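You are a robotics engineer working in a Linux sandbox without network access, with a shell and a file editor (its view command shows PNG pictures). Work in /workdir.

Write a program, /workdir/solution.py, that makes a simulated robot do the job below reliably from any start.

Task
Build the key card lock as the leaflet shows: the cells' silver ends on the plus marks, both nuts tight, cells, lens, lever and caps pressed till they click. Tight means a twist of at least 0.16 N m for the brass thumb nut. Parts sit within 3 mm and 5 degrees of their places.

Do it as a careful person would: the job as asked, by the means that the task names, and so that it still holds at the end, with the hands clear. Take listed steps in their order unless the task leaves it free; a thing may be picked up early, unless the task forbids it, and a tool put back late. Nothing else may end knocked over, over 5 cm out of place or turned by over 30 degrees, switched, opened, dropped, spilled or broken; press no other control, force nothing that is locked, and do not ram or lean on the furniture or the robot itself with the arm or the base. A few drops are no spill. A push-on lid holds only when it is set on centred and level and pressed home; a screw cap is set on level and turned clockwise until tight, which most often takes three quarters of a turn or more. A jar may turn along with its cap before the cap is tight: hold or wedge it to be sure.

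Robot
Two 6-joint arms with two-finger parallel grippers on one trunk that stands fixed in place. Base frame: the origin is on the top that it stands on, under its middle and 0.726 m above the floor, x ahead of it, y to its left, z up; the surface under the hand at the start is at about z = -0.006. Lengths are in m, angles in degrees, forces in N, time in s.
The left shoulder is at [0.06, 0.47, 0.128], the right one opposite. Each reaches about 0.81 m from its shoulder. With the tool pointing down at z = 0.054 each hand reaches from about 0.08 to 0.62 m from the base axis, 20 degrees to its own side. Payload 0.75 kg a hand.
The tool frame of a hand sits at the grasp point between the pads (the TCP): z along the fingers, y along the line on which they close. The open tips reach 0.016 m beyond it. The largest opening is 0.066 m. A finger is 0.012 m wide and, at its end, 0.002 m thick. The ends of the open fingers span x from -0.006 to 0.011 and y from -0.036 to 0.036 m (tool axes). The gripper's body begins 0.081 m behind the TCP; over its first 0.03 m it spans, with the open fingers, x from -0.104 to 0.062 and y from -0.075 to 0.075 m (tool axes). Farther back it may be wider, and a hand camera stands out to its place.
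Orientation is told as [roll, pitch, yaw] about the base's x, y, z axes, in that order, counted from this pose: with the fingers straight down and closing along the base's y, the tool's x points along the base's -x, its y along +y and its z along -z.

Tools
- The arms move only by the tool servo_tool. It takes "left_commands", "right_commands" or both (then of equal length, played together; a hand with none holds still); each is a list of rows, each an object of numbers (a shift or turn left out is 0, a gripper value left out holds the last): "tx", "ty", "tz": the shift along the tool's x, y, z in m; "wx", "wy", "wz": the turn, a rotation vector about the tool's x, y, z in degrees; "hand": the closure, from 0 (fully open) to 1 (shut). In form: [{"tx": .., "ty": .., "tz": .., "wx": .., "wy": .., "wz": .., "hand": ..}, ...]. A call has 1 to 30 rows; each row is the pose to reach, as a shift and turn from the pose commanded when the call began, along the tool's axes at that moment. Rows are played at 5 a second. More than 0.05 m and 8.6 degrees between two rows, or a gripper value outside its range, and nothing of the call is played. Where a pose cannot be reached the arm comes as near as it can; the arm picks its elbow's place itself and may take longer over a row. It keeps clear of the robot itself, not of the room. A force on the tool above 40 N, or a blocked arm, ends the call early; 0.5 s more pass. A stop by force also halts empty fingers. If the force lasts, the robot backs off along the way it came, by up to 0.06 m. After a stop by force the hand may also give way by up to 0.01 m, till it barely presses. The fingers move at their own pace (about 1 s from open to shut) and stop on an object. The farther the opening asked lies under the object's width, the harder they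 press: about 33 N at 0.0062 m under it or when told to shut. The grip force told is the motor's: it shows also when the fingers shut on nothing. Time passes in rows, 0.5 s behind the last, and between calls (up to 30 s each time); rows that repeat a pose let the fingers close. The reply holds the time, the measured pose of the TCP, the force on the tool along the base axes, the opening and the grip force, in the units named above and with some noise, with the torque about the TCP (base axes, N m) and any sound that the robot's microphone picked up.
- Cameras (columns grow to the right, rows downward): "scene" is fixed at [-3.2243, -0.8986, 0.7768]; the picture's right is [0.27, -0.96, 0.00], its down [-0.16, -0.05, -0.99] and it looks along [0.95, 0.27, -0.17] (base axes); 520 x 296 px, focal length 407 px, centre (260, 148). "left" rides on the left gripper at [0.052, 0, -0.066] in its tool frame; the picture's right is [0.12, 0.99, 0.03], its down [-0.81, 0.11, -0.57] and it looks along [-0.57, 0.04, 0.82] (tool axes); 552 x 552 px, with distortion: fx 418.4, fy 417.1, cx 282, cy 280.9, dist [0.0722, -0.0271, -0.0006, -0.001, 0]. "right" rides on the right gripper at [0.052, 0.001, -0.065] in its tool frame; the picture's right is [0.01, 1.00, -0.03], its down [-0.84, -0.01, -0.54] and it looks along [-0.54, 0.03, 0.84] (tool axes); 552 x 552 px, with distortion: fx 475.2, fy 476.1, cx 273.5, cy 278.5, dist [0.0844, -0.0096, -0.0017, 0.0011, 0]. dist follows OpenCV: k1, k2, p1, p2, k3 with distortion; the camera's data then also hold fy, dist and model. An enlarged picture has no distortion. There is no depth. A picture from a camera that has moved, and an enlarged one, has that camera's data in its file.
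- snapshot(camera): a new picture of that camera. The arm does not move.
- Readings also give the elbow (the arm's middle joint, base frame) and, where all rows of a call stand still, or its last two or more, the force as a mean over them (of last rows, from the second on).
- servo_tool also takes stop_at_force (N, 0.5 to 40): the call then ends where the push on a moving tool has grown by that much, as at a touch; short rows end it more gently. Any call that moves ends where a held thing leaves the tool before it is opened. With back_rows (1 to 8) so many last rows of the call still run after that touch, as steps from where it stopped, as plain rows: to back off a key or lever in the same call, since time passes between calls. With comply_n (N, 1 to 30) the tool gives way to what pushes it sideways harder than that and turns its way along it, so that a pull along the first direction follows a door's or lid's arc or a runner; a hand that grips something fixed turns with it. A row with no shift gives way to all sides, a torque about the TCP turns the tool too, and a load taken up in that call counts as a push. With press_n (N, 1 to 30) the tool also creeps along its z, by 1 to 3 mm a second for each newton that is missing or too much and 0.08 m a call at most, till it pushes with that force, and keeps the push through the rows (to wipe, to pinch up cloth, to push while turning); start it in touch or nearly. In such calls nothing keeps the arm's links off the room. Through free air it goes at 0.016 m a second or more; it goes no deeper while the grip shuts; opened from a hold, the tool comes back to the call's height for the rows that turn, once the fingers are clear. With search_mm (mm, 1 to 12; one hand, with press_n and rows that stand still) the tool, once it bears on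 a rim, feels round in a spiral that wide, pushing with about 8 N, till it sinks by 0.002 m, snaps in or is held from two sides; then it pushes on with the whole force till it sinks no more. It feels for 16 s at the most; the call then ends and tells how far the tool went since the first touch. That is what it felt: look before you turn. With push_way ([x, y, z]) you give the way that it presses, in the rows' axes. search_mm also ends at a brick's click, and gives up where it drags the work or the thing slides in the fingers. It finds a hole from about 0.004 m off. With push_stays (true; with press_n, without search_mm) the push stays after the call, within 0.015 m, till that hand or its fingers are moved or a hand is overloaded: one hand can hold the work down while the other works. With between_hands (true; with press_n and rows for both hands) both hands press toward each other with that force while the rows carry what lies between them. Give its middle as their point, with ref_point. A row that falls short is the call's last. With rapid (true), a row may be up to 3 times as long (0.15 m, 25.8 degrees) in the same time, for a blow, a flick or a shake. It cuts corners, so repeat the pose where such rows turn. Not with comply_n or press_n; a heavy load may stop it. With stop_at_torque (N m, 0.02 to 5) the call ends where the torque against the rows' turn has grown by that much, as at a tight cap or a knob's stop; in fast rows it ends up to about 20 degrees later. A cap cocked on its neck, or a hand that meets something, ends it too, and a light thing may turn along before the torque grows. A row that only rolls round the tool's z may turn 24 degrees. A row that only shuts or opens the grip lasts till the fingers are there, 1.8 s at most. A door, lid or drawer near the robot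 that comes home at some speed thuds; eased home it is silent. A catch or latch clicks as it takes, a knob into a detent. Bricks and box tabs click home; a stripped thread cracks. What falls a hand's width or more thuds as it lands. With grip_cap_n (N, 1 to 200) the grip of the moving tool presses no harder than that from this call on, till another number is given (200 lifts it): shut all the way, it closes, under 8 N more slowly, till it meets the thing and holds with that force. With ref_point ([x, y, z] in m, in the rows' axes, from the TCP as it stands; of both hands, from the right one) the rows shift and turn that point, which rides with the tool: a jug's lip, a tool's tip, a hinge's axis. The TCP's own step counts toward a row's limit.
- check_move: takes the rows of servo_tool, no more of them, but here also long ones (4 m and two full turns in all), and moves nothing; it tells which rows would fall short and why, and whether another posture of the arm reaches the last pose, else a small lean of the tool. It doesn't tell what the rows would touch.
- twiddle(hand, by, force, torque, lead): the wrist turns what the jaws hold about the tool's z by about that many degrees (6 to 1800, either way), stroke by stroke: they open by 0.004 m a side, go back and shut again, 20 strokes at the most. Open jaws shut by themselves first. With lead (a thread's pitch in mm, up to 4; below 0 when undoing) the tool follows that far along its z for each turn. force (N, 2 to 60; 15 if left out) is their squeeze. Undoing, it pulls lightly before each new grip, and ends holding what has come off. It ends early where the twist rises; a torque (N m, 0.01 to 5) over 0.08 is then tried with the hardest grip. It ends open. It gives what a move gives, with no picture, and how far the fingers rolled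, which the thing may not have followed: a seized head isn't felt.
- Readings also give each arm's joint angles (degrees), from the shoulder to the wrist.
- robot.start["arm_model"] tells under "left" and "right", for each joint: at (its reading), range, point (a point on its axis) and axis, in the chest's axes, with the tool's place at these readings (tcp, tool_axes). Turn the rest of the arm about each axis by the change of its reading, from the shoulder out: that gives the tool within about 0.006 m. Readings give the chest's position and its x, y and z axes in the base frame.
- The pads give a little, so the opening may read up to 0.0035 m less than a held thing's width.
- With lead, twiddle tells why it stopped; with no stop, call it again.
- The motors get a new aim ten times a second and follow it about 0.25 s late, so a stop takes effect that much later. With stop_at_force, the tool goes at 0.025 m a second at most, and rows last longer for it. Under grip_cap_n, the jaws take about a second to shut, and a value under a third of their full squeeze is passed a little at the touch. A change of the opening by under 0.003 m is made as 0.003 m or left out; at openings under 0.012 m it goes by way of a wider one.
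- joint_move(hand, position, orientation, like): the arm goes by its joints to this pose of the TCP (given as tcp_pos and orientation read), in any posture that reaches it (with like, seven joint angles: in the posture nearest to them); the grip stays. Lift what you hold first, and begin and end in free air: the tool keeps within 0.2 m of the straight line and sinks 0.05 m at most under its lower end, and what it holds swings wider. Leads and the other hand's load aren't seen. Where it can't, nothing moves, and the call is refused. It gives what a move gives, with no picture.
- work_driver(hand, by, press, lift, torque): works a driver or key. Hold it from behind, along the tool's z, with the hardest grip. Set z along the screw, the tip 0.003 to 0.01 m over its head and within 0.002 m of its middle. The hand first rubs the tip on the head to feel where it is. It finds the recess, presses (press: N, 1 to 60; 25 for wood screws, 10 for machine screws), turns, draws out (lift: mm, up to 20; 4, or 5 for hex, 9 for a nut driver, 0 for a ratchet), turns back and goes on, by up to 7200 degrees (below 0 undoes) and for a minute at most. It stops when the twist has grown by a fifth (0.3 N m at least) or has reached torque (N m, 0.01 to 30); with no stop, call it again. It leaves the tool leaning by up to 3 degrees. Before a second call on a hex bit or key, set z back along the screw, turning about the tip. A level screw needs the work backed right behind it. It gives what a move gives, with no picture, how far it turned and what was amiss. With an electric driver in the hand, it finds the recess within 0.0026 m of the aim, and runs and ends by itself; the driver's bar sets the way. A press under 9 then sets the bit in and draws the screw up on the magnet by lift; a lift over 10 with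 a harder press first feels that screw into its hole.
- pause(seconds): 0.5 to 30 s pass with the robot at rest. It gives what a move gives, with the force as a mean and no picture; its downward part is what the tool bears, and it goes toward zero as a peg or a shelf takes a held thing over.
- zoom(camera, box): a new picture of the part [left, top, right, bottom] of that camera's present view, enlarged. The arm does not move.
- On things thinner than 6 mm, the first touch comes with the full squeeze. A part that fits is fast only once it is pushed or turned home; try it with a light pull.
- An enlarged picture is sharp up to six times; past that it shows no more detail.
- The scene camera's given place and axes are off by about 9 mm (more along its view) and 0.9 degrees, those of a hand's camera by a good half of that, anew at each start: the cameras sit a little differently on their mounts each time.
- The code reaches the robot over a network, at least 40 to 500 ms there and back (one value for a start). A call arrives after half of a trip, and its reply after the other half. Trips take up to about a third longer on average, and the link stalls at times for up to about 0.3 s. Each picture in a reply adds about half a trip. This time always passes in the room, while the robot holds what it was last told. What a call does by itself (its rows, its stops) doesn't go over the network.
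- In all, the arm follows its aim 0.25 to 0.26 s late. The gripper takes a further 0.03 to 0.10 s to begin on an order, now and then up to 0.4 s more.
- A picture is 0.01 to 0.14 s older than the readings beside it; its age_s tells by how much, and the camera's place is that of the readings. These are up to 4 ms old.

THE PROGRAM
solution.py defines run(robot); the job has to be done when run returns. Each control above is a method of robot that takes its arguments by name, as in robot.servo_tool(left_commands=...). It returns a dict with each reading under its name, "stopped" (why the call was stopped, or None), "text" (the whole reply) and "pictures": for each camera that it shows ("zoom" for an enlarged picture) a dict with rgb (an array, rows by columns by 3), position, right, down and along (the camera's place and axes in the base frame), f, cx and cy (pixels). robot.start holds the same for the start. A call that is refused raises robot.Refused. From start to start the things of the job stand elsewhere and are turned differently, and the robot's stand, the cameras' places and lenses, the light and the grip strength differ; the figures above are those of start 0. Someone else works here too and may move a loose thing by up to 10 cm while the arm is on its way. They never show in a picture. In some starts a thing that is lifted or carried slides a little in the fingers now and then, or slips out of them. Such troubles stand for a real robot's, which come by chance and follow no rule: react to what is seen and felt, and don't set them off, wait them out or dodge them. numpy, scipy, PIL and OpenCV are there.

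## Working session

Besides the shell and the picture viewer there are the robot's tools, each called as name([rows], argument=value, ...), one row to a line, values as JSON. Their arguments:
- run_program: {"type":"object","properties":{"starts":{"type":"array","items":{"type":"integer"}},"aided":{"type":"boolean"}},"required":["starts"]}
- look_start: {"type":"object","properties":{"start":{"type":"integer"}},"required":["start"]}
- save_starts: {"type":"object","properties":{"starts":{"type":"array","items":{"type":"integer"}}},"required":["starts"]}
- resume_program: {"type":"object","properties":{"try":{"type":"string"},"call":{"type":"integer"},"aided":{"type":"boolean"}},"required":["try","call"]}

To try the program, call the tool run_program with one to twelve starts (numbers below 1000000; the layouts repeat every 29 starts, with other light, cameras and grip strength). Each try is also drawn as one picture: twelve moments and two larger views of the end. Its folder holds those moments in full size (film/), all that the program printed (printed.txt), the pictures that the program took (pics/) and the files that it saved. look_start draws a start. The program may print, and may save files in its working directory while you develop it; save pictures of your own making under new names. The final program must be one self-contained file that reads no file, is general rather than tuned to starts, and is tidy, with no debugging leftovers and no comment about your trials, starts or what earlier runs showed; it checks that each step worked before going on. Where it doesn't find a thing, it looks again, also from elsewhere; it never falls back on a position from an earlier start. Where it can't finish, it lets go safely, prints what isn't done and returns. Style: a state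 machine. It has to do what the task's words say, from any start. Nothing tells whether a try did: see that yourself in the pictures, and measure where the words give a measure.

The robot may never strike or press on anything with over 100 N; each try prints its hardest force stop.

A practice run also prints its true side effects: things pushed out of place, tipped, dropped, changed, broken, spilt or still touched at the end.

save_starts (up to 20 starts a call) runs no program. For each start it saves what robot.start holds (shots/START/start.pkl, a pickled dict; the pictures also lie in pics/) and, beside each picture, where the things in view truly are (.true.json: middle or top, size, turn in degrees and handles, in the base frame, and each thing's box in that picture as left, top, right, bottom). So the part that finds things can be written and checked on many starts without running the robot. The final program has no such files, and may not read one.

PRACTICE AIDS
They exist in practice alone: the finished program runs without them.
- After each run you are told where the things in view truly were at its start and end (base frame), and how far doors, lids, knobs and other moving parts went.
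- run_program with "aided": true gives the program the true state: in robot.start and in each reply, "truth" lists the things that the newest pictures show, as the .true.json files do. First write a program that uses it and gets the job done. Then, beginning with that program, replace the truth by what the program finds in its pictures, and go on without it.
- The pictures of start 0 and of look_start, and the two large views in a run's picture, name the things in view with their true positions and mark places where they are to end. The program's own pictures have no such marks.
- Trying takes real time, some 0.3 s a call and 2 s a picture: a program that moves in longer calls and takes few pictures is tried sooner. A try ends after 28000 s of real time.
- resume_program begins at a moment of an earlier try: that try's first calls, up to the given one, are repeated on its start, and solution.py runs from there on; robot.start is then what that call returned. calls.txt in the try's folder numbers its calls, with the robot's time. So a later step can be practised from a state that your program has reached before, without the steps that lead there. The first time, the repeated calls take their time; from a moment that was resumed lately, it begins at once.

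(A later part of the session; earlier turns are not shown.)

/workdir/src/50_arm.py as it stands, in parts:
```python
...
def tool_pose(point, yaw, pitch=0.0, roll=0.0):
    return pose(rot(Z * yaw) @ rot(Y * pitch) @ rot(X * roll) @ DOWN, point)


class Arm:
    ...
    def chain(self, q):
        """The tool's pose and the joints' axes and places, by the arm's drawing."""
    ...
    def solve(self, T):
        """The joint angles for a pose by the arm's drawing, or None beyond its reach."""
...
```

```bash
cd /workdir; cat src/30_view.py src/40_lock.py
```

```text
# ---------------------------------------------------------------- pictures

@dataclass
class Fit:
    """A shape's pose in the camera's frame, how sharply the picture fixes it, and the share of edges found."""
    T: np.ndarray
    information: np.ndarray
    score: float
    count: int


class View:
    """One picture of a hand camera, and the fitting of shapes to its edges."""

    DIRECTIONS = 8

    def __init__(self, picture):
        self.rgb = np.asarray(picture["rgb"], np.uint8)
        self.height, self.width = self.rgb.shape[:2]
        self.focal = np.array([picture["f"], picture.get("fy", picture["f"])])
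        self.centre = np.array([picture["cx"], picture["cy"]]) - 0.5
        self.dist = np.array(picture.get("dist", np.zeros(5)), float)
        self.blocked = np.zeros((self.height, self.width), np.uint8)
        self.log = cv2.GaussianBlur(np.log(self.rgb.astype(np.float32) + 25), (0, 0), 0.8)
        gx, gy = (cv2.Scharr(self.log, cv2.CV_32F, *order, scale=1 / 32) for order in ((1, 0), (0, 1)))
        self.tensor = np.dstack([np.einsum("ijk,ijk->ij", a, b) for a, b in ((gx, gx), (gx, gy), (gy, gy))])
        self.faint = max(0.012, 2.0 * float(np.sqrt(np.median(self.tensor[::4, ::4, ::2].sum(2)))))
        self._responses = {}

    def project(self, points):
        x, y = (points[..., k] / np.maximum(points[..., 2], 1.0) for k in (0, 1))
        k1, k2, p1, p2, _ = self.dist
        r2 = np.minimum(x * x + y * y, 1.5)
        gain = 1 + r2 * (k1 + k2 * r2)
        return np.stack([x * gain + 2 * p1 * x * y + p2 * (r2 + 2 * x * x),
                         y * gain + 2 * p2 * x * y + p1 * (r2 + 2 * y * y)], -1) * self.focal + self.centre

    def rays(self, pixels):
        pixels = np.asarray(pixels, float)
        rays = np.concatenate([(pixels - self.centre) / self.focal, np.ones(pixels.shape[:-1] + (1,))], -1)
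        for _ in range(4):
            rays[..., :2] += (pixels - self.project(rays)) / self.focal
        return rays

    def shows(self, points, margin=4):
        """Which points, given in the camera's frame, are in the picture and not behind a finger."""
        u, v = np.moveaxis(self.project(points), -1, 0)
        inside = ((points[..., 2] > 20) & (u > margin) & (v > margin)
                  & (u < self.width - 1 - margin) & (v < self.height - 1 - margin))
        inside[inside] = self.blocked[v[inside].astype(int), u[inside].astype(int)] == 0
        return inside

    def edges(self, shape, T, screens=()):
        """The indices and places of the shape's visible edge points; screens are (shape, pose) pairs in the way."""
        eye = inv(T)[:3, 3]
        points = shape.outline(eye)
        index = np.flatnonzero(self.shows(apply(T, points)))
        index = index[~shape.hides(points[index], eye)]
        for screen, at in screens:
            back = inv(at)
            index = index[~screen.hides(apply(back @ T, points[index]), back[:3, 3], grow=1.0)]
        return index, points[index]

    def normals(self, T, points, tangents):
        pixels = self.project(apply(T, points))
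        along = unit(self.project(apply(T, points + 0.1 * tangents)) - pixels)
        return pixels, np.c_[-along[:, 1], along[:, 0]]

    def peaks(self, pixels, normals, reach):
        """Offsets and strengths of the edges that cross each normal within reach pixels."""
        offsets = np.arange(-reach - 1, reach + 1.1, 0.5 if reach < 6 else 1.0, dtype=np.float32)
        at = (pixels[:, None] + normals[:, None] * offsets[:, None]).astype(np.float32)
        xx, xy, yy = np.moveaxis(cv2.remap(self.tensor, at, None, cv2.INTER_CUBIC), -1, 0)
        nx, ny = normals[:, :1].astype(np.float32), normals[:, 1:].astype(np.float32)
        across = np.maximum(xx * nx * nx + 2 * xy * nx * ny + yy * ny * ny, 1e-12)
        aligned = np.clip(across / np.maximum(xx + yy, 1e-12), 0, 1)[:, 1:-1]
        g = np.sqrt(across)
        before, here, after = g[:, :-2], g[:, 1:-1], g[:, 2:]
        free = cv2.remap(self.blocked, at, None, cv2.INTER_NEAREST)[:, 1:-1] == 0
        peak = (here > before) & (here >= after) & (here > 0.6 * self.faint) & free
        strength = peak * aligned ** 4 * here ** 2 / (here ** 2 + (1.5 * self.faint) ** 2)
        fine = 0.5 * (before - after) / np.minimum(before - 2 * here + after, -1e-9) * peak
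        where = offsets[1:-1] + fine * (offsets[1] - offsets[0])
        best = np.argsort(-strength, 1)[:, :4]
        return np.take_along_axis(where, best, 1), np.take_along_axis(strength, best, 1)

    def jacobian(self, T, points, normals):
        """How a shift and turn of the shape in its own frame moves each edge along its normal."""
        p = apply(T, points)
        n = normals * self.focal / p[:, 2:]
        pull = np.c_[n, -np.sum(n * p[:, :2], 1) / p[:, 2]] @ T[:3, :3]
        return np.c_[pull, np.cross(points, pull)]

    def fit(self, shape, T, sigma, reach=10, screens=(), prior=None):
        """Refines the pose T. It is held to the prior pose with deviations sigma in the shape's own frame."""
        prior = T if prior is None else prior
        stiffness = np.diag(sigma ** -2.0) if sigma.ndim == 1 else np.linalg.inv(sigma)
        for radius in [r for r in (24, 16, 10, 6) if r <= reach] + [4, 3]:
            if radius > 3:
                index, points = self.edges(shape, T, screens)
            if len(index) < 12:
                return Fit(T, np.zeros((6, 6)), 0.0, 0)
            pixels, normals = self.normals(T, points, shape.tangents[index])
            where, strength = self.peaks(pixels, normals, radius)
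            J = self.jacobian(T, points, normals)
            off, move = twist_of(inv(prior) @ T), np.zeros(6)
            for width in np.geomspace(radius / 2, max(radius / 6, 0.7), 5):
                vote = strength * np.exp(-0.5 * ((where - (J @ move)[:, None]) / width) ** 2)
                total = vote.sum(1)
                target = (vote * where).sum(1) / (total + 1e-9)
                weight = total / (total + 0.3) / (1 + width) ** 2
                information = (J.T * weight) @ J
                move = np.linalg.solve(information + stiffness, J.T @ (weight * target) - stiffness @ off)
            T = T @ step(move)
        found = strength * np.exp(-0.5 * (where - (J @ move)[:, None]) ** 2)
        return Fit(T, information, float(found.max(1).mean()), len(index))

    def responses(self, cell):
        """Per edge direction, a coarse map of where such edges are, less what is common round about."""
        if cell not in self._responses:
            xx, xy, yy = np.moveaxis(cv2.resize(self.tensor, None, fx=0.5, fy=0.5, interpolation=cv2.INTER_AREA), -1, 0)
            free = self.blocked[:2 * len(xx):2, :2 * xx.shape[1]:2] == 0
            maps = []
            for a in np.arange(self.DIRECTIONS) * np.pi / self.DIRECTIONS:
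                c, s = float(np.cos(a)), float(np.sin(a))
                across = xx * (c * c) + xy * (2 * c * s) + yy * (s * s)
                aligned = np.square(np.square(across / (xx + yy + 1e-12)))
                response = free * np.square(aligned) * across / (across + (2 * self.faint) ** 2)
                k = cell // 2
                response = cv2.GaussianBlur(cv2.dilate(response, np.ones((k, k)))[k // 2::k, k // 2::k], (0, 0), 0.6)
                maps.append(response - 0.7 * cv2.blur(response, (9, 9)))
            self._responses[cell] = np.array(maps)
        return self._responses[cell]

    def search(self, shape, poses, reach, cell=4, keep=3, screens=(), most=160):
        """Slides the shape over the picture from each pose; returns the best (score, pose, pixel shift) triples."""
        span = int(reach / cell) + 1
        maps = np.pad(self.responses(cell), ((0, 0), (span, span + 1), (span, span + 1)))
        windows = np.lib.stride_tricks.sliding_window_view(maps, (2 * span + 1,) * 2, (1, 2))
        found = []
        for T in poses:
            index, points = self.edges(shape, T, screens)
            if len(index) < 12:
                continue
            some = np.linspace(0, len(index) - 1, min(most, len(index))).astype(int)
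            pixels, normals = self.normals(T, points[some], shape.tangents[index[some]])
            direction = np.round(np.arctan2(normals[:, 1], normals[:, 0]) / np.pi * self.DIRECTIONS).astype(int)
            u, v = ((pixels + 0.5) // cell).astype(int).T
            score = windows[direction % self.DIRECTIONS, v, u].mean(0)
            rows, columns = np.nonzero(score == cv2.dilate(score, np.ones((3, 3))))
            for k in np.argsort(-score[rows, columns])[:keep]:
                found.append((float(score[rows[k], columns[k]]), T, cell * np.array([columns[k] - span, rows[k] - span])))
        return sorted(found, key=lambda item: -item[0])[:keep]

    def slid(self, T, offset, anchor=(0, 0, 0), normal=Z):
        """The pose T moved in its own plane, so that the anchor point moves by offset pixels."""
        point, normal = apply(T, anchor), T[:3, :3] @ normal
        ray = self.rays(self.project(point) + offset)
        return shift(*(ray * (point @ normal) / (ray @ normal) - point)) @ T

    def swung(self, T, offset):
        """The pose T as it would be with the camera turned so that the picture moves by offset pixels."""
        return turn(np.array([-offset[1], offset[0], 0]) / self.focal[0] / 1.1) @ T


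# ---------------------------------------------------------------- the kit
# The lock's frame lies on the middle of its plate: x runs from the cells to the lever, z is up.

TABLE_Z = -32.5
STUD_X, HUB_X, KEY_X, MOTOR_X, BOARD_X = 163.5, 83.05, 123.3, 40.8, -1.45
BAYS = [(x, y) for x in (-120.2, -61.8) for y in (16.15, -16.15)]


def bay_shape():
    """The print on the floor of a cell's bay; its plus mark is at +x."""
    s = Shape(2.0)
    for k in (-1, 1):
        s.line((-22.4, 5 * k, 2.3), (19.5, 5 * k, 2.3)).line((19.5, 5 * k, 2.3), (19.5, 2 * k, 2.3))
        s.line((19.5, 2 * k, 2.3), (22.3, 2 * k, 2.3))
        for j in (-1, 1):
            corner = (13.8 + 0.7 * j, 0.7 * k, 2.3)
            s.line(corner, (13.8 + 3.8 * j, 0.7 * k, 2.3)).line(corner, (13.8 + 0.7 * j, 3.8 * k, 2.3))
    for x, half in ((-22.4, 5), (8.2, 5), (22.3, 2)):
        s.line((x, -half, 2.3), (x, half, 2.3))
    return s


def body_shape():
    """The block with the bare lock plate on it."""
    s = Shape(3.0).box(-197.2, 197.2, -47.9, 47.9, TABLE_Z, -3.5).box(-173.1, 173.1, -26, 26, -3.5, 0, "t")
    s.box(-149.3, -32.7, -26.3, 26.3, 0, 2.3, "")
    for x0, x1 in ((-149.3, -146.7), (-93.6, -88.4), (-35.3, -32.7)):
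        s.box(x0, x1, -26.3, 26.3, 0, 12.6, "t")
    for x in (-149.3, -32.7):
        s.line((x, -26, 0), (x, 26, 0))
    for (x, y), dx, dy in itertools.product(BAYS, (-18.1, 18.1), (-8.9, 8.9)):
        s.box(x + dx - 2.9, x + dx + 2.9, y + dy - 1.2, y + dy + 1.2, 2.3, 8.8, "ts")
    s.pitch = 2.0
    for k in (-1, 1):
        s.tube(6, 0, 23.6, at=shift(k * STUD_X)).tube(3, 23.6, 38.6, at=shift(k * STUD_X), edges="ts")
        s.circle(4.9, -1.9, shift(k * 189.3))
        peg = shift(BOARD_X + k * 19.1, 17.1)
        s.tube(4.2, 0, 3.7, at=peg).tube(2, 3.7, 9.3, at=peg, edges="ts")
    s.box(BOARD_X - 20, BOARD_X + 20, -21.15, -15.2, 0, 3.7)
    x0, x1, y = MOTOR_X - 13.15, MOTOR_X + 13.15, 24.3
    for inset, z in ((0, 0), (0, 6), (1.45, 6), (2.65, 4.75), (2.65, 0)):
        s.rect(x0 + inset, x1 - inset, inset - y, y - inset, z)
        if inset and z:
            for wall in ((x0, x0 + inset, -y, y), (x1 - inset, x1, -y, y), (x0, x1, -y, inset - y), (x0, x1, y - inset, y)):
                s.box(*wall, 0, z, "")
    for x, radius, bore, top, gap in ((HUB_X, 18.1, 13, 5.9, 0.3), (KEY_X, 12, 9, 7.8, 0)):
        at = shift(x)
        s.tube(radius, 0, top, bore + 1, at, gap=gap).tube(radius, 0, top - 1, bore, at, "")
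        s.circle(bore + 1, top, at, gap).circle(bore, top - 1, at, gap).circle(bore, 0, at, gap)
    return s
```

```bash
cd /workdir; cat src/50_arm.py; cat solution.py; cat dev/lib.py
```

```text
# ---------------------------------------------------------------- arms

DOWN = np.diag([-1.0, 1.0, -1.0])
UPPER_ARM, FOREARM, HAND = np.array([59.55, 0.0, 300.0]), 300.0, 199.74
FLANGE = np.array([[0.0, 0.0, 1.0], [0.0, 1.0, 0.0], [-1.0, 0.0, 0.0]])
JOINT_RANGE = np.array([[-172, -100, 6, -170, 8, -171], [172, 68, 174, 170, 123, 171]]) * DEG
WIDEST = 66.0
TIP = np.array([3.9, 0.0, 14.5])


def finger_shape(gap):
    """The outlines of both fingers in the tool's frame."""
    s = Shape()
    for k in (-1, 1):
        y = k * gap / 2
        s.line((-0.5, y, 14.45), (8.3, y, 14.45)).line((-1.85, y + 0.1 * k, 13.45), (-15.8, y + 3.95 * k, -27.55))
        s.line((9.5, y, 13.45), (14.4, y + 15.5 * k, -15.55))
    return s


def finger_hull(gap, side):
    """The corners of one finger in the tool's frame."""
    corners = np.array([(-1.5, 0, 14.5), (9.4, 0, 14.5), (-22, 5.5, -46), (13, 5.5, -46), (19.5, 33, -46), (-22, 33, -46)])
    return (corners + (0, gap / 2, 0)) * (1, side, 1)


def tool_pose(point, yaw, pitch=0.0, roll=0.0):
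    return pose(rot(Z * yaw) @ rot(Y * pitch) @ rot(X * roll) @ DOWN, point)


class Arm:
    """One arm: its kinematics, what it was found to be off by, and motion against its joints' friction."""

    def __init__(self, robot, name):
        self.robot, self.name = robot, name
        self.side = 1 if name == "left" else -1
        start = robot.start
        self.shoulder = 1e3 * np.add(start["arm_model"][name]["point"][1], (0, 0, start["chest position"][2]))
        self.errors = np.zeros(17)
        self.given_mount = np.eye(4)
        self.take(start)
        self.command = self.chain(self.q)[0]
        self.in_step = False
        picture = start["pictures"][name]
        axes = Rotation.from_matrix(np.transpose([picture[k] for k in ("right", "down", "along")])).as_matrix()
        self.given_mount = inv(self.command) @ pose(axes, 1e3 * np.array(picture["position"]))

    # Kinematics.

    def chain(self, q):
        """The tool's pose and the joints' axes and places, by the arm's drawing."""
        R, point, axes, points = np.eye(3), self.shoulder, [], []
        links = ((Z, 0 * X), (Y, UPPER_ARM), (Y, FOREARM * X), (X, 0 * X), (Y, 0 * X), (X, HAND * X))
        for angle, (axis, link) in zip(q - (0, 0, np.pi / 2, 0, 0, 0), links):
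            axes.append(R @ axis)
            points.append(point)
            R = R @ rot(axis * angle)
            point = point + R @ link
        return pose(R @ FLANGE, point), np.array(axes), np.array(points)

    def solve(self, T):
        """The joint angles for a pose by the arm's drawing, or None beyond its reach."""
        wrist = T[:3, 3] - HAND * T[:3, 2] - self.shoulder
        far, upper = norm(wrist), norm(UPPER_ARM)
        if not 60 < far < upper + FOREARM:
            return None
        crank = np.arctan2(UPPER_ARM[0], UPPER_ARM[2])
        q0 = np.arctan2(wrist[1], wrist[0])
        q1 = (np.arctan2(norm(wrist[:2]), wrist[2]) - crank
              - np.arccos((upper ** 2 + far ** 2 - FOREARM ** 2) / (2 * upper * far)))
        q2 = np.pi + crank - np.arccos((upper ** 2 + FOREARM ** 2 - far ** 2) / (2 * upper * FOREARM))
        M = (rot(Z * q0) @ rot(Y * (q1 + q2 - np.pi / 2))).T @ T[:3, :3] @ FLANGE.T
        return np.array([q0, q1, q2, np.arctan2(M[1, 0], -M[2, 0]), np.arccos(np.clip(M[0, 0], -1, 1)),
                         np.arctan2(M[0, 1], M[0, 2])])

    def loads(self, q):
        """The torque of the arm's weight on each joint, in N m."""
        T, axes, points = self.chain(q)
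        masses = ((2, 0.8, 0.3 * points[1] + 0.7 * points[2]), (3, 0.7, (points[2] + points[3]) / 2),
                  (6, 0.9, points[3] + T[:3, :3] @ (-10, 0, 90)))
        torque = np.zeros(6)
        for joints, mass, centre in masses:
            lever = (centre - points)[:joints]
            torque[:joints] += 9.81e-3 * mass * (lever[:, 0] * axes[:joints, 1] - lever[:, 1] * axes[:joints, 0])
        return torque

    def deflection(self, q):
        """What the true joint angles exceed their readings by."""
        return DEG * (self.errors[:6] + np.r_[0, 0, 0, self.errors[15:], 0] * self.loads(q))

    def true_pose(self, q):
        return shift(*self.errors[12:15]) @ self.chain(q + self.deflection(q))[0]

    def joints_for(self, T):
        """The readings at which the tool truly has this pose, or None where it cannot."""
        q = self.solve(shift(*-self.errors[12:15]) @ T)
        if q is None:
            return None
        q = q - self.deflection(q - DEG * self.errors[:6])
        return q if np.all((JOINT_RANGE[0] < q) & (q < JOINT_RANGE[1])) else None

    @property
    def mount(self):
        return self.given_mount @ step(self.errors[6:12] * spread(1, 1, 1, 1))

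    @property
    def tool(self):
        return self.true_pose(self.q)

    @property
    def camera(self):
        return self.tool @ self.mount

    # Readings and commands.

    def take(self, reply):
        """Notes a reply's readings; the joint angles and the tool's pose are blended, as each is rounded."""
        self.reply = reply
        self.gap = 1e3 * reply[f"{self.name}_finger_gap"]
        self.force = np.array(reply[f"{self.name}_ft_force"])
        q = np.delete(reply[f"{self.name}_joint angles"], 2) * DEG * (-self.side, 1, 1, -self.side, 1, -self.side)
        T, axes, points = self.chain(q)
        R = Rotation.from_euler("xyz", reply[f"{self.name}_orientation"], degrees=True).as_matrix() @ DOWN
        J = np.c_[np.cross(axes, T[:3, 3] - points) / 0.2, axes / (0.05 * DEG)].T
        miss = np.r_[(1e3 * np.array(reply[f"{self.name}_tcp_pos"]) - T[:3, 3]) / 0.2,
                     rotvec(R @ T[:3, :3].T) / (0.05 * DEG)]
        self.q = q + np.linalg.solve(J.T @ J + np.eye(6) / (0.04 * DEG) ** 2, J.T @ miss)
        return reply

    def rows(self, poses, gap=None):
        rows = []
        for T in poses:
            twist = twist_of(inv(self.command) @ T) / spread(1e3, 1e3, 1, 1)
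            rows.append(dict(zip(("tx", "ty", "tz", "wx", "wy", "wz"), twist.tolist())))
            if gap is not None:
                rows[-1]["hand"] = float(np.clip(1 - gap / WIDEST, 0, 1))
        return {f"{self.name}_commands": rows}

    def play(self, poses, gap=None, **options):
        """Plays commanded poses; tells whether all of them ran."""
        reply = self.take(self.robot.servo_tool(**self.rows(poses, gap), **options))
        ran = not reply["stopped"] and "out of reach" not in reply["text"]
        self.command = poses[-1] if ran else self.chain(self.q)[0]
        self.in_step &= ran
        return ran

    def swing(self, q):
        """Goes by the joints to these commanded angles, which also makes the commanded pose known."""
        T = self.chain(q)[0]
        like = np.insert(q / DEG * (-self.side, 1, 1, -self.side, 1, -self.side), 2, 0)
        angles = Rotation.from_matrix(T[:3, :3] @ DOWN).as_euler("xyz", degrees=True)
        reply = self.take(self.robot.joint_move(hand=self.name, position=(T[:3, 3] / 1e3).tolist(),
                                                orientation=angles.tolist(), like=like.tolist()))
        self.in_step = not reply["stopped"]
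        self.command = T if self.in_step else self.chain(self.q)[0]
        return self.in_step

    def look(self):
        """A new picture, with the fingers masked and the camera's true pose attached."""
        view = View(self.robot.snapshot(camera=self.name)["pictures"][self.name])
        view.q, view.gap = self.q, self.gap
        self.register(view)
        return view

    def register(self, view, margin=5):
        view.camera = self.true_pose(view.q) @ self.mount
        view.blocked[:] = 0
        view._responses.clear()
        for side in (-1, 1):
            hull = finger_hull(view.gap, side)
            points = apply(inv(self.mount), np.linspace(hull[[0, 1, 1, 0]], hull[2:], 8).reshape(-1, 3))
            outline = cv2.convexHull(np.clip(view.project(points), -5e3, 5e3).astype(np.int32))
            cv2.fillConvexPoly(view.blocked, outline, 1)
            cv2.polylines(view.blocked, [outline], True, 1, 2 * margin)


exec(open('/workdir/dev/lib.py').read())
def run(robot):
    t0=time.time(); rng=np.random.default_rng(int(robot.start['left_tcp_pos'][0]*1e4))
    A=[Arm(robot,h) for h in('left','right')]; S=body_shape()
    for x,y in BAYS: S.join(bay_shape(),shift(x,y))
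    for a in A: a.swing(a.solve(tool_pose((230,a.side*450,250),0)))
    log=[]; a=A[int(rng.integers(2))]
    a.swing(a.solve(tool_pose((240,a.side*30,280),0,30*DEG))); v=a.look(); a.register(v,25)
    c=v.search(S,[inv(v.camera)@pose(rot(Z*y*DEG),(270,0,28)) for y in range(-120,-59,3)],200,8,4,most=400)
    f=max((v.fit(S,v.slid(T,o),spread(20,20,5,5),16) for _,T,o in c),key=lambda f:f.score); B=v.camera@f.T; B=pose(rot(Z*yaw_of(B)),[*B[:2,3],28]); print(a.name,f.score,B[:3,3])
    q0=a.solve(tool_pose(apply(B,(-60*a.side,0,75)),0)); a.swing(q0); v=a.look(); a.register(v,25)
    c=v.search(S,[shift(0,0,z)@turn(Z*y*DEG)@inv(v.camera)@B for y in (-6,-3,0,3,6) for z in (-16,-8,0,8,16)],120,8,4,most=400)
    f=max((v.fit(S,v.swung(T,o),spread(20,20,5,5),16) for _,T,o in c),key=lambda f:f.score); B=v.camera@f.T; print(f.score)
    def go(tag,qs,see=True):
        a.play([a.chain(q)[0] for q in qs]); M=None
        if see: v=a.look(); a.register(v,25); M=v.fit(S,inv(v.camera)@B,spread(5,5,2,2),10).T
        log.append(dict(tag=tag,qs=qs,q=a.q,M=M,r={k:v for k,v in a.reply.items() if k.startswith(a.name)}))
    back=np.array([1,-3,-1.8,1.5,1.5,2])*DEG
    for i in range(12):
        q=q0+rng.uniform(-.3,.3,6)*DEG; go('B1',[q+back,q+back,q])
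    for i in range(12):
        q=q0+rng.uniform(-.3,.3,6)*DEG; go('B2',[q+1.5*back,q+1.5*back,q+.35*back,q+.15*back,q])
    for i in range(12):
        q=q0+rng.uniform(-.3,.3,6)*DEG; go('D',[q+back*k*np.array([1,.7,.8,1,1,1]) for k in (1,-1,.8,-.6,.45,-.3,.15,0)])
    lo=np.array([-.22,.1,-.05,-.15,-.3,-.3])*DEG; hi=np.array([.22,2.4,.85,.15,.15,.3])*DEG
    for i in range(24):
        t=a.q+rng.uniform(-.35,.35,6)*DEG; q=t-np.where(t>a.q,lo,hi)
        if i<12: go('A',[q])
        else: go('K',[q+np.sign(t-a.q)*np.array([.25,.3,.3,.4,.4,.4])*DEG,q])
        log[-1]['t']=t
    pickle.dump((log,B,a.mount,a.name),open('log.pkl','wb')); print(time.time()-t0)
import glob,sys,pickle,time,json,os
for _f in sorted(glob.glob('/workdir/src/*.py')):
    exec(compile(open(_f).read(),_f,'exec'))
np.set_printoptions(precision=2,suppress=True,linewidth=200)
def campose(p):
    u,_,v=np.linalg.svd(np.array([p['right'],p['down'],p['along']]).T); return pose(u@v,np.array(p['position'])*1e3)
def draw(v,items,zoom=1,label='',crop=None):
    im=cv2.resize(v.rgb[...,::-1],None,fx=zoom,fy=zoom,interpolation=cv2.INTER_CUBIC)
    for it,col in zip(items,itertools.cycle([(0,255,0),(255,0,255),(0,255,255),(255,255,0)])):
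        _,P=v.edges(*it)
        for u,w in (v.project(apply(it[1],P))+.5)*zoom: im[int(w),int(u)]=col
    if crop is not None:
        u,w,r=crop; im=cv2.getRectSubPix(im,(int(2*r*zoom),)*2,(float(round(u*zoom))+.5,float(round(w*zoom))+.5))
    im=np.ascontiguousarray(im[::-1,::-1]); cv2.putText(im,label,(3,14),0,.5,(0,255,255),1)
    return im
def sheet(ims,cols,out='/workdir/view/a.png',size=None):
    if size: ims=[cv2.resize(i,(size,size),interpolation=cv2.INTER_AREA) for i in ims]
    ims=list(ims)
    while len(ims)%cols: ims.append(ims[0]*0)
    cv2.imwrite(out,np.vstack([np.hstack(ims[i:i+cols]) for i in range(0,len(ims),cols)]))
def bundle(build,par,obs,fixed=(),radii=(8,6,4,3,3),psig=1.5,verbose=True):
    """obs: list of dict(v=View,T=pose,sigma=,prior=). Refines par in place."""
    names=[n for n in par if n not in fixed]; p0=dict(par)
    for radius in radii:
        S=build(par); Ss=[]
        for n in names:
            for e in (1e-4,-1e-4):
                s=build({**par,n:par[n]+e})
                if len(s.points)==len(S.points): break
            Ss.append((s,e))
        D=[]
        for o in obs:
            v=o['v'] if 'v' in o else View(o['pic']); T=o['T']
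            if 'mask' in o: v.blocked=o['mask']
            idx,P=v.edges(S,T)
            if len(idx)<12: continue
            px,nn=v.normals(T,P,S.tangents[idx]); wh,st=v.peaks(px,nn,radius); J=v.jacobian(T,P,nn); eye=inv(T)[:3,3]
            K=np.array([np.sum((s.outline(eye)[idx]-P)/e*J[:,:3],1) for s,e in Ss]).T
            D.append([o,wh,st,J,K,np.zeros(6)])
        dp=np.zeros(len(names))
        for width in np.geomspace(radius/2,max(radius/6,.7),6):
            H=np.eye(len(names))/psig**2; g=-np.array([par[n]-p0[n] for n in names])/psig**2; keep=[]
            for d in D:
                o,wh,st,J,K,m=d
                vote=st*np.exp(-.5*((wh-(J@m+K@dp)[:,None])/width)**2); tot=vote.sum(1); tg=(vote*wh).sum(1)/(tot+1e-9); w=tot/(tot+.3)/(1+width)**2
                o['score']=vote.max(1).mean()
                W=np.diag(o['sigma']**-2.); A=np.linalg.inv((J.T*w)@J+W); B=(J.T*w)@K; a=J.T@(w*tg)-W@twist_of(inv(o.get('prior',o['T']))@o['T'])
                H+=(K.T*w)@K-B.T@A@B; g+=K.T@(w*tg)-B.T@A@a; keep.append((A,B,a))
            dp=np.linalg.solve(H,g)
            for d,(A,B,a) in zip(D,keep): d[5]=A@(a-B@dp)
        for d in D: d[0]['T']=d[0]['T']@step(d[5])
        for n,x in zip(names,dp): par[n]+=x
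    sd=dict(zip(names,np.sqrt(np.diag(np.linalg.inv(H)))))
    if verbose: print('score %.3f'%np.mean([o.get('score',0) for o in obs]),', '.join(f"{n}={par[n]:.2f}"+('?' if sd.get(n,0)>.15 else '') for n in par))
```

```bash
cd /workdir; sed -i 's/tool_pose((240,a.side\*30,280),0,30\*DEG)/tool_pose((240,a.side*110,220),0,22*DEG,-a.side*14*DEG)/' solution.py; python -c "
exec(open('dev/lib.py').read())
class R: pass
r=R(); r.start=pickle.load(open('shots/0/start.pkl','rb'))
for h in ('left','right'):
    a=Arm(r,h); T=tool_pose((240,a.side*110,220),0,22*DEG,-a.side*14*DEG); print(a.solve(T)/DEG, (T@a.mount)[:3,2:])
"
```

```text
[-50.98   8.18  85.   -25.77  89.48 -52.86] [[  0.23 216.22]
 [ -0.16 124.57]
 [ -0.96 299.42]]
[50.98  8.18 85.   25.77 89.48 52.86] [[   0.2   217.2 ]
 [   0.23 -124.79]
 [  -0.95  298.14]]
```

run_program(starts=[0,15,23])

```text
start 0: the program crashed; ended at 25 s after 31 calls; force stops 0; side effects: none; picture: runs/010_start0/film.png
truly, at the start (base frame, m): lock motor middle [0.414, 0.246, 0.002], turned 148.0 degrees; spring ring middle [0.463, 0.242, -0.001], turned -95.0 degrees; lock cover middle [0.403, 0.037, 0.01], turned -109.0 degrees; orange lock cell middle [0.485, 0.451, 0.0], turned -90.0 degrees; orange lock cell middle [0.289, 0.31, 0.0], turned 93.0 degrees; door lever middle [0.388, -0.19, 0.004], turned 177.0 degrees; card lock leaflet middle [0.6, 0.074, 0.122], turned -100.0 degrees
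truly, at the end (base frame, m): spring ring middle [0.463, 0.242, -0.001], turned -95.0 degrees; lock cover middle [0.403, 0.037, 0.01], turned -109.0 degrees; orange lock cell middle [0.331, -0.395, 0.0], turned 26.0 degrees; reader lens middle [0.471, -0.304, 0.0], turned -5.0 degrees; card lock leaflet middle [0.6, 0.074, 0.122], turned -100.0 degrees; carton of blank cards middle [0.496, -0.49, 0.023], turned -115.0 degrees
left 0.27929175235478865 [290.55  -4.77  28.  ]
0.2853570842988106
Traceback (most recent call last):
  File "solution.py", line 22, in run
    q=q0+rng.uniform(-.3,.3,6)*DEG; go('B2',[q+1.5*back,q+1.5*back,q+.35*back,q+.15*back,q])
                                    ~~^^^^^^^^^^^^^^^^^^^^^^^^^^^^^^^^^^^^^^^^^^^^^^^^^^^^^^
  File "solution.py", line 15, in go
    a.play([a.chain(q)[0] for q in qs]); M=None
    ~~~~~~^^^^^^^^^^^^^^^^^^^^^^^^^^^^^
  File "/workdir/src/50_arm.py", line 141, in play
    reply = self.take(self.robot.servo_tool(**self.rows(poses, gap), **options))
                      ~~~~~~~~~~~~~~~~~~~~~^^^^^^^^^^^^^^^^^^^^^^^^^^^^^^^^^^^^
Refused: row 1 steps farther than a row can; nothing moved

start 15: the program crashed; ended at 28 s after 31 calls; force stops 0; side effects: none; picture: runs/010_start15/film.png
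truly, at the start (base frame, m): circuit board middle [0.514, 0.337, 0.006], turned -139.0 degrees; lock cover middle [0.424, 0.116, 0.016], turned 87.0 degrees; reader lens middle [0.359, 0.42, 0.005], turned 49.0 degrees; door lever middle [0.409, -0.168, 0.018], turned -180.0 degrees; card lock leaflet middle [0.607, 0.051, 0.127], turned -88.0 degrees; carton of spare cells middle [0.497, 0.589, 0.03], turned -104.0 degrees
truly, at the end (base frame, m): circuit board middle [0.514, 0.337, 0.006], turned -139.0 degrees; lock cover middle [0.424, 0.116, 0.016], turned 87.0 degrees; reader lens middle [0.359, 0.42, 0.005], turned 49.0 degrees; door lever middle [0.409, -0.168, 0.018], turned -180.0 degrees; card lock leaflet middle [0.607, 0.051, 0.127], turned -88.0 degrees; carton of spare cells middle [0.497, 0.589, 0.03], turned -104.0 degrees
right 0.729691482223727 [299.52  36.27  28.  ]
0.7661758439239875
Traceback (most recent call last):
  File "solution.py", line 22, in run
    q=q0+rng.uniform(-.3,.3,6)*DEG; go('B2',[q+1.5*back,q+1.5*back,q+.35*back,q+.15*back,q])
                                    ~~^^^^^^^^^^^^^^^^^^^^^^^^^^^^^^^^^^^^^^^^^^^^^^^^^^^^^^
  File "solution.py", line 15, in go
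    a.play([a.chain(q)[0] for q in qs]); M=None
    ~~~~~~^^^^^^^^^^^^^^^^^^^^^^^^^^^^^
  File "/workdir/src/50_arm.py", line 141, in play
    reply = self.take(self.robot.servo_tool(**self.rows(poses, gap), **options))
                      ~~~~~~~~~~~~~~~~~~~~~^^^^^^^^^^^^^^^^^^^^^^^^^^^^^^^^^^^^
Refused: row 1 steps farther than a row can; nothing moved

start 23: the program crashed; ended at 34 s after 31 calls; force stops 0; side effects: none; picture: runs/010_start23/film.png
truly, at the start (base frame, m): lock motor middle [0.514, -0.3, 0.007], turned -111.0 degrees; lock cover middle [0.394, 0.027, 0.015], turned -91.0 degrees; orange lock cell middle [0.579, 0.306, 0.005], turned -2.0 degrees; orange lock cell middle [0.37, 0.23, 0.005], turned 21.0 degrees; brass thumb nut middle [0.389, -0.208, 0.005], turned -26.0 degrees; door lever middle [0.392, -0.287, 0.009], turned -176.0 degrees; card lock leaflet middle [0.586, -0.039, 0.135], turned -91.0 degrees
truly, at the end (base frame, m): lock cover middle [0.394, 0.027, 0.015], turned -91.0 degrees; orange lock cell middle [0.579, 0.306, 0.005], turned -2.0 degrees; orange lock cell middle [0.37, 0.23, 0.005], turned 21.0 degrees; card lock leaflet middle [0.586, -0.039, 0.135], turned -91.0 degrees; carton of spare cells middle [0.552, 0.592, 0.03], turned -95.0 degrees
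right 0.771214106101298 [298.83  43.39  28.  ]
0.7759605088140696
Traceback (most recent call last):
  File "solution.py", line 22, in run
    q=q0+rng.uniform(-.3,.3,6)*DEG; go('B2',[q+1.5*back,q+1.5*back,q+.35*back,q+.15*back,q])
                                    ~~^^^^^^^^^^^^^^^^^^^^^^^^^^^^^^^^^^^^^^^^^^^^^^^^^^^^^^
  File "solution.py", line 15, in go
    a.play([a.chain(q)[0] for q in qs]); M=None
    ~~~~~~^^^^^^^^^^^^^^^^^^^^^^^^^^^^^
  File "/workdir/src/50_arm.py", line 141, in play
    reply = self.take(self.robot.servo_tool(**self.rows(poses, gap), **options))
                      ~~~~~~~~~~~~~~~~~~~~~^^^^^^^^^^^^^^^^^^^^^^^^^^^^^^^^^^^^
Refused: row 1 steps farther than a row can; nothing moved
```

```bash
cd /workdir; python - <<'E'
s=open('solution.py').read()
s=s.replace("[q+1.5*back,q+1.5*back,q+.35*back,q+.15*back,q]","[q+.8*back,q+1.3*back,q+1.3*back,q+.5*back,q+.15*back,q]").replace("(1,-1,.8,-.6,.45,-.3,.15,0)","(.7,-.7,.6,-.5,.45,-.3,.15,0)")
s=s.replace("a=A[int(rng.integers(2))]","a=A[1]")
open('solution.py','w').write(s)
E
```

```text
(no output)
```

run_program(starts=[15,23])

```text
start 15: the program ran to its end; ended at 117 s after 126 calls; force stops 0; side effects: none; picture: runs/011_start15/film.png
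truly, at the start (base frame, m): circuit board middle [0.514, 0.337, 0.006], turned -139.0 degrees; lock cover middle [0.424, 0.116, 0.016], turned 87.0 degrees; reader lens middle [0.359, 0.42, 0.005], turned 49.0 degrees; door lever middle [0.409, -0.168, 0.018], turned -180.0 degrees; card lock leaflet middle [0.607, 0.051, 0.127], turned -88.0 degrees; carton of spare cells middle [0.497, 0.589, 0.03], turned -104.0 degrees
truly, at the end (base frame, m): circuit board middle [0.514, 0.337, 0.006], turned -139.0 degrees; lock cover middle [0.424, 0.116, 0.016], turned 87.0 degrees; reader lens middle [0.359, 0.42, 0.005], turned 49.0 degrees; door lever middle [0.409, -0.168, 0.018], turned -180.0 degrees; card lock leaflet middle [0.607, 0.051, 0.127], turned -88.0 degrees; carton of spare cells middle [0.497, 0.589, 0.03], turned -104.0 degrees
right 0.729691482223727 [299.52  36.27  28.  ]
0.7661758439239875
119.10817003250122

start 23: the program ran to its end; ended at 141 s after 126 calls; force stops 0; side effects: none; picture: runs/011_start23/film.png
truly, at the start (base frame, m): lock motor middle [0.514, -0.3, 0.007], turned -111.0 degrees; lock cover middle [0.394, 0.027, 0.015], turned -91.0 degrees; orange lock cell middle [0.579, 0.306, 0.005], turned -2.0 degrees; orange lock cell middle [0.37, 0.23, 0.005], turned 21.0 degrees; brass thumb nut middle [0.389, -0.208, 0.005], turned -26.0 degrees; door lever middle [0.392, -0.287, 0.009], turned -176.0 degrees; card lock leaflet middle [0.586, -0.039, 0.135], turned -91.0 degrees
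truly, at the end (base frame, m): lock cover middle [0.394, 0.027, 0.015], turned -91.0 degrees; orange lock cell middle [0.579, 0.306, 0.005], turned -2.0 degrees; orange lock cell middle [0.37, 0.23, 0.005], turned 21.0 degrees; card lock leaflet middle [0.586, -0.039, 0.135], turned -91.0 degrees; carton of spare cells middle [0.552, 0.592, 0.03], turned -95.0 degrees
right 0.7687484042675603 [299.93  45.27  28.  ]
0.7747052309871606
137.2314088344574
```

```bash
cd /workdir; cat > dev/an_fine.py <<'E'
exec(open('/workdir/dev/lib.py').read())
class R: pass
for s in (15,23):
    r=R(); r.start=pickle.load(open(f'shots/{s}/start.pkl','rb'))
    log,B,mount,name=pickle.load(open(f'runs/011_start{s}/log.pkl','rb')); a=Arm(r,name)
    allr=np.array([(B@inv(l['M'])@inv(mount))[:3,3]-a.chain(l['q'])[0][:3,3] for l in log])
    print(s,'vision-reading sd',allr.std(0))
    for tag in ('B1','B2','D','A','K'):
        L=[l for l in log if l['tag']==tag]
        t=[l.get('t',l['qs'][-1]) for l in L]
        e=np.array([l['q']-x for l,x in zip(L,t)])/DEG
        p=np.array([(B@inv(l['M'])@inv(mount))[:3,3]-a.chain(x)[0][:3,3]-allr.mean(0) for l,x in zip(L,t)])
        print(tag,'e mean',e.mean(0),'sd',e.std(0),' pos mean',p.mean(0),'sd',p.std(0))
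    print(np.array([l['r'][name+'_ft_force'] for l in log[::5]]))
E
python dev/an_fine.py
```

```text
15 vision-reading sd [0.52 0.52 0.77]
B1 e mean [ 0.19  0.4  -0.29  0.16  0.42  0.3 ] sd [0.08 0.13 0.25 0.11 0.25 0.07]  pos mean [-2.47  0.21 -2.96] sd [0.46 0.57 0.48]
B2 e mean [0.11 0.34 0.02 0.16 0.11 0.15] sd [0.07 0.09 0.13 0.14 0.16 0.11]  pos mean [-2.09 -0.14 -3.55] sd [0.38 0.37 0.45]
D e mean [ 0.03  1.02  0.31  0.03 -0.   -0.  ] sd [0.05 0.15 0.12 0.1  0.11 0.09]  pos mean [ -1.34  -1.59 -10.54] sd [0.55 0.48 1.36]
A e mean [-0.02  0.15 -0.04  0.    0.14 -0.03] sd [0.06 0.09 0.29 0.08 0.17 0.2 ]  pos mean [ 0.06 -0.45 -0.83] sd [0.6  1.   1.34]
K e mean [-0.03  0.32 -0.2  -0.03  0.09  0.17] sd [0.21 0.18 0.31 0.21 0.26 0.24]  pos mean [ 1.2   0.91 -0.64] sd [1.56 0.95 1.7 ]
[[ 0.2  1.1  1.1]
 [ 1.   1.3  2.3]
 [ 1.5  1.2  1.2]
 [ 0.5  0.9  1.5]
 [ 0.8  0.2  1.3]
 [-1.3 -3.3 -0.2]
 [ 1.7  3.1  1. ]
 [ 1.6  0.8  1.1]
 [-1.  -1.1  0.4]
 [-2.1 -3.8 -0.5]
 [-2.3 -3.1 -0.8]
 [-0.1  0.6 -1.7]]
23 vision-reading sd [0.65 0.66 0.8 ]
B1 e mean [-0.02  0.1  -0.03  0.34  0.3  -0.04] sd [0.09 0.13 0.44 0.1  0.3  0.13]  pos mean [-0.66 -0.13 -0.68] sd [0.82 0.9  1.49]
B2 e mean [0.08 0.14 0.03 0.21 0.16 0.06] sd [0.08 0.18 0.31 0.11 0.2  0.16]  pos mean [-1.39  0.52 -0.57] sd [0.49 0.53 0.95]
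D e mean [-0.01  1.12  0.3   0.11  0.07 -0.08] sd [0.1  0.16 0.27 0.09 0.21 0.11]  pos mean [ -1.81  -1.49 -11.17] sd [0.94 0.86 1.82]
A e mean [-0.07  0.23 -0.17  0.08  0.16 -0.19] sd [0.1  0.13 0.34 0.09 0.26 0.16]  pos mean [-0.18 -0.43 -1.52] sd [1.44 1.13 2.11]
K e mean [-0.04  0.09 -0.08  0.02  0.17 -0.32] sd [0.17 0.19 0.17 0.32 0.19 0.19]  pos mean [ 0.17 -1.09 -1.26] sd [1.18 1.55 2.11]
[[ 0.7 -0.1  1. ]
 [ 0.6  0.9  1.8]
 [ 0.7  1.4  0.8]
 [ 0.   1.7  2.1]
 [-0.3  0.4  1.5]
 [ 0.   0.5  0.5]
 [ 0.5 -0.4 -0.1]
 [ 0.6  1.5  1.2]
 [ 1.   3.2 -0.4]
 [ 0.7  0.6 -1.1]
 [ 1.   4.6  0.5]
 [-1.4 -2.6  9.9]]
```

```bash
cd /workdir; cat > dev/an_fine2.py <<'E'
exec(open('/workdir/dev/lib.py').read())
class R: pass
for s in (15,23):
    r=R(); r.start=pickle.load(open(f'shots/{s}/start.pkl','rb'))
    log,B,mount,name=pickle.load(open(f'runs/011_start{s}/log.pkl','rb')); a=Arm(r,name)
    dq=np.array([a.solve(B@inv(l['M'])@inv(mount))-l['q'] for l in log])/DEG; dq-=dq.mean(0)
    allr=np.array([(B@inv(l['M'])@inv(mount))[:3,3]-a.chain(l['q'])[0][:3,3] for l in log]); allr-=allr.mean(0)
    for tag in ('B1','B2','D','A','K'):
        m=np.array([l['tag']==tag for l in log])
        print(tag,dq[m].mean(0),dq[m].std(0),allr[m].mean(0),allr[m].std(0))
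E
python dev/an_fine2.py; head -30 runs/011_start23/calls.txt | cut -c1-200
```

```text
B1 [ 0.   -0.06  0.29  0.   -0.19 -0.06] [0.02 0.04 0.08 0.04 0.07 0.06] [-0.27 -0.49 -0.93] [0.11 0.16 0.19]
B2 [ 0.04 -0.08  0.23 -0.02 -0.15 -0.01] [0.03 0.05 0.08 0.07 0.07 0.04] [-0.46 -0.29 -0.48] [0.26 0.12 0.21]
D [-0.02 -0.01  0.01  0.07  0.02 -0.02] [0.03 0.04 0.06 0.05 0.06 0.04] [-0.12 -0.07  0.03] [0.14 0.12 0.13]
A [-0.03  0.01 -0.07  0.05  0.07 -0.03] [0.03 0.08 0.23 0.04 0.14 0.07] [0.09 0.   0.24] [0.44 0.39 0.51]
K [ 0.01  0.14 -0.46 -0.1   0.25  0.11] [0.06 0.06 0.14 0.1  0.1  0.09] [0.76 0.85 1.14] [0.43 0.31 0.38]
B1 [ 0.01  0.36 -0.63 -0.15  0.56 -0.03] [0.03 0.11 0.16 0.09 0.13 0.04] [0.66 0.28 0.02] [0.31 0.29 0.55]
B2 [ 0.04  0.3  -0.69 -0.1   0.64  0.01] [0.02 0.03 0.11 0.07 0.08 0.05] [0.28 0.5  0.86] [0.19 0.23 0.42]
D [ 0.1   0.14 -0.31 -0.09  0.39 -0.01] [0.02 0.03 0.07 0.04 0.06 0.04] [-0.58  0.22  0.35] [0.18 0.16 0.26]
A [-0.22  0.18 -0.2   0.63  0.38 -0.28] [0.81 0.52 0.87 1.83 0.78 1.25] [-0.46 -0.3  -0.35] [0.85 0.88 0.75]
K [ 0.07 -0.98  1.83 -0.29 -1.97  0.31] [0.4  1.02 1.66 0.95 1.75 0.93] [ 0.1  -0.69 -0.87] [0.4  0.55 0.62]
1 2.2 s joint_move
2 4.4 s joint_move
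3 6.3 s joint_move
4 6.8 s snapshot
5 8.9 s joint_move
6 9.2 s snapshot
7 11.2 s servo_tool
8 11.5 s snapshot
9 13.1 s servo_tool
10 13.5 s snapshot
11 15.1 s servo_tool
12 15.5 s snapshot
13 17.1 s servo_tool
14 17.4 s snapshot
15 19.1 s servo_tool
16 19.5 s snapshot
17 21.1 s servo_tool
18 21.4 s snapshot
19 23.0 s servo_tool
20 23.4 s snapshot
21 25.1 s servo_tool
22 25.4 s snapshot
23 27.1 s servo_tool
24 27.4 s snapshot
25 29.0 s servo_tool
26 29.3 s snapshot
27 30.9 s servo_tool
28 31.3 s snapshot
29 32.9 s servo_tool
30 33.3 s snapshot
```

```bash
cd /workdir; cat dev/fit_lock.py | head -60; python - <<'E'
import pickle
for s in (5,18,9):
    L=pickle.load(open(f'runs/007_start{s}/log.pkl','rb'))
    import itertools
    print(s,[(k,len(list(g))) for k,g in itertools.groupby([l['tag']+':'+l['h'][0] for l in L])])
l=[l for l in L if l['tag']=='door lever'][0]; print(l.keys(), l['pic'].keys(), l['truth'][:2])
E
```

```text
from lib import *
par=dict(bx=188,by=45,bz=-2,bb=-32,px=166.5,py=25,sx=157,sr=5.6,sh=25,tr=2.8,th=43,cx=181,cr=4.7,ch=0,
 h0=-144.3,h1=-31.8,hy=25,hz=1.5,hw=2.5,hh=12,dx0=-137.8,dx1=-96.8,dx2=-94.3,dw=-108.6,dp=-102.8,pitch=56.2,dy=15.4,dh=5.1,dn=2.3,pl=3.8,pw=.7,
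 g0=-20,g1=17,gy=17.5,gr=4,gh=4,pr=1.8,ph=8,r0=-21.3,r1=17.7,ry0=-19,ry1=-14,m0=26.2,m1=52,my=23.5,mh=6,mw=1.3,mi=2.4,mc=1.2,
 ux=79,ur=17.3,ub=12.5,ut=13.5,uh=5,uc=1.2,kx=118.2,kr=11.2,kb=8.8,kt=9.8,kh=7,c0=-133.5,c1=-98.5,cl=2.9,ci=7,co=9,cz=8)
def build(p):
    globals().update({'_'+k:v for k,v in p.items()}); s=Shape(2.5)
    s.box(-_bx,_bx,-_by,_by,_bb,_bz,'tsb'); s.box(-_px,_px,-_py,_py,_bz,0,'t')
    s.pitch=1.5
    for k in (-1,1):
        s.tube(_sr,0,_sh,at=shift(k*_sx)); s.tube(_tr,_sh,_th,at=shift(k*_sx),edges='ts'); s.circle(_cr,_ch,shift(k*_cx))
    s.box(_h0,_h1,-_hy,_hy,0,_hz,''); hm=(_h0+_h1)/2
    for a,b in ((_h0,_h0+_hw),(hm-_hw,hm+_hw),(_h1-_hw,_h1)): s.box(a,b,-_hy,_hy,0,_hh,'t')
    for x in (_h0,_h1): s.line((x,-_hy,0),(x,_hy,0))
    for o in (0,_pitch):
        for y in (-_dy,_dy):
            for k in (-1,1):
                s.line((_dx0+o,y+k*_dh,_hz),(_dx1+o,y+k*_dh,_hz)); s.line((_dx1+o,y+k*_dh,_hz),(_dx1+o,y+k*_dn,_hz)); s.line((_dx1+o,y+k*_dn,_hz),(_dx2+o,y+k*_dn,_hz))
                for j in (-1,1):
                    s.line((_dp+o+j*_pw,y+k*_pw,_hz),(_dp+o+j*_pl,y+k*_pw,_hz)); s.line((_dp+o+j*_pw,y+k*_pw,_hz),(_dp+o+j*_pw,y+k*_pl,_hz))
                for c in (_c0,_c1): s.box(c+o-_cl,c+o+_cl,*sorted((y+k*_ci,y+k*_co)),_hz,_cz,'ts')
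            for x,h in ((_dx0,_dh),(_dw,_dh),(_dx2,_dn)): s.line((x+o,y-h,_hz),(x+o,y+h,_hz))
    for x in (_g0,_g1): s.tube(_gr,0,_gh,at=shift(x,_gy)); s.tube(_pr,_gh,_ph,at=shift(x,_gy),edges='ts')
    s.box(_r0,_r1,_ry0,_ry1,0,_gh)
    s.rect(_m0,_m1,-_my,_my,_mh).rect(_m0,_m1,-_my,_my,0).rect(_m0+_mw,_m1-_mw,-_my+_mw,_my-_mw,_mh)
    for z in (0,_mh-_mc): s.rect(_m0+_mi,_m1-_mi,-_my+_mi,_my-_mi,z)
    for w,h in ((_mw,_mh),(_mi,_mh-_mc)):
        for b in ((_m0,_m0+w,-_my,_my),(_m1-w,_m1,-_my,_my),(_m0,_m1,-_my,-_my+w),(_m0,_m1,_my-w,_my)): s.box(*b,0,h,'')
    for x,r,b,t,h,gap in ((_ux,_ur,_ub,_ut,_uh,.3),(_kx,_kr,_kb,_kt,_kh,0)):
        at=shift(x); s.tube(r,0,h,t,at,gap=gap).tube(r,0,h-_uc,b,at,'').circle(t,h,at,gap).circle(b,h-_uc,at,gap).circle(b,0,at,gap)
    return s
def fmask(L,h):
    m=np.percentile(np.array([e['pic']['rgb'].max(2) for e in L if e['h']==h and 'dist' in e['pic'] and e['tag']!='fingers']),85,axis=0)<62
    m=cv2.morphologyEx(m.astype('u1'),cv2.MORPH_OPEN,np.ones((9,9))); out=m*0
    for c in cv2.findContours(m,cv2.RETR_EXTERNAL,cv2.CHAIN_APPROX_SIMPLE)[0]:
        if cv2.contourArea(c)>1500: cv2.fillConvexPoly(out,cv2.convexHull(c),1)
    return cv2.dilate(out,np.ones((9,9)))
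if __name__=='__main__':
    B=pose(rot(Z*-86.4*DEG),(276.5,8,25)); S=build(par); obs=[]
    for run in ('007','008'):
        L=pickle.load(open(f'/workdir/runs/{run}_start5/log.pkl','rb')); M={h:fmask(L,h) for h in('left','right')}
        for i,e in enumerate(L):
            if e['tag']!='base': continue
            t=time.time(); v=View(e['pic']); v.blocked=M[e['h']]; T0=inv(campose(e['pic']))@B
            c=v.search(S,[shift(0,0,z)@turn(Z*a*DEG)@T0 for a in (-6,-3,0,3,6) for z in (-10,0,10)],90,8,4,most=300)
            f=max((v.fit(S,v.swung(T,o),spread(20,20,5,5),16) for _,T,o in c),key=lambda f:f.score)
            print(run,i,e['h'],'%.2f'%f.score,f.count,'%.1fs'%(time.time()-t),end=' | ')
            obs.append(dict(pic=e['pic'],mask=M[e['h']],T=f.T,sigma=spread(20,20,5,5),score=f.score,e=e,run=run,i=i))
    pickle.dump(obs,open('/tmp/obs0.pkl','wb'))
    obs=[o for o in obs if o['score']>.2]
    bundle(build,par,obs,fixed=('sx',),radii=(10,8,6,6,4,4,3,3))
    pickle.dump((par,obs),open('/tmp/obs1.pkl','wb'))
    print(np.array([o['score'] for o in obs]))
5 [('park:l', 1), ('park:r', 1), ('survey:l', 1), ('base:l', 14), ('circuit board:l', 3), ('spring ring:l', 3), ('lock cover:l', 1), ('orange lock cell:l', 3), ('brass thumb nut:l', 3), ('survey:r', 1), ('base:r', 14), ('lock motor:r', 3), ('key cylinder:r', 3), ('reader lens:r', 3), ('door lever:r', 3), ('square spindle:r', 3)]
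18 [('park:l', 1), ('park:r', 1), ('survey:l', 1), ('base:l', 14), ('circuit board:l', 3), ('lock motor:l', 3), ('orange lock cell:l', 3), ('brass thumb nut:l', 3), ('reader lens:l', 3), ('survey:r', 1), ('base:r', 14), ('spring ring:r', 3), ('key cylinder:r', 3), ('lock cover:r', 2), ('keyhole cap:r', 3), ('door lever:r', 3), ('square spindle:r', 3)]
9 [('park:l', 1), ('park:r', 1), ('survey:l', 1), ('base:l', 14), ('circuit board:l', 3), ('reader coil:l', 3), ('spring ring:l', 3), ('brass thumb nut:l', 3), ('survey:r', 1), ('base:r', 14), ('lock motor:r', 3), ('lever hub:r', 3), ('square spindle:r', 3), ('key cylinder:r', 3), ('lock cover:r', 1), ('orange lock cell:r', 3), ('reader lens:r', 3), ('door lever:r', 3), ('lever cap:r', 3)]
dict_keys(['tag', 'h', 'pic', 'read', 'cmd', 'truth']) dict_keys(['position', 'right', 'down', 'along', 'f', 'cx', 'cy', 'fy', 'dist', 'model', 'age_s', 'rgb']) [{'name': 'circuit board', 'centre': [0.493, 0.318, -0.003], 'size': [0.048, 0.042, 0.014], 'yaw': -130.0, 'tilt': 0, 'foot_top_z': [-0.01, 0.005]}, {'name': 'reader coil', 'centre': [0.259, 0.352, -0.004], 'size': [0.03, 0.03, 0.011], 'yaw': 110.0, 'tilt': 0, 'foot_top_z': [-0.01, 0.001]}]
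```

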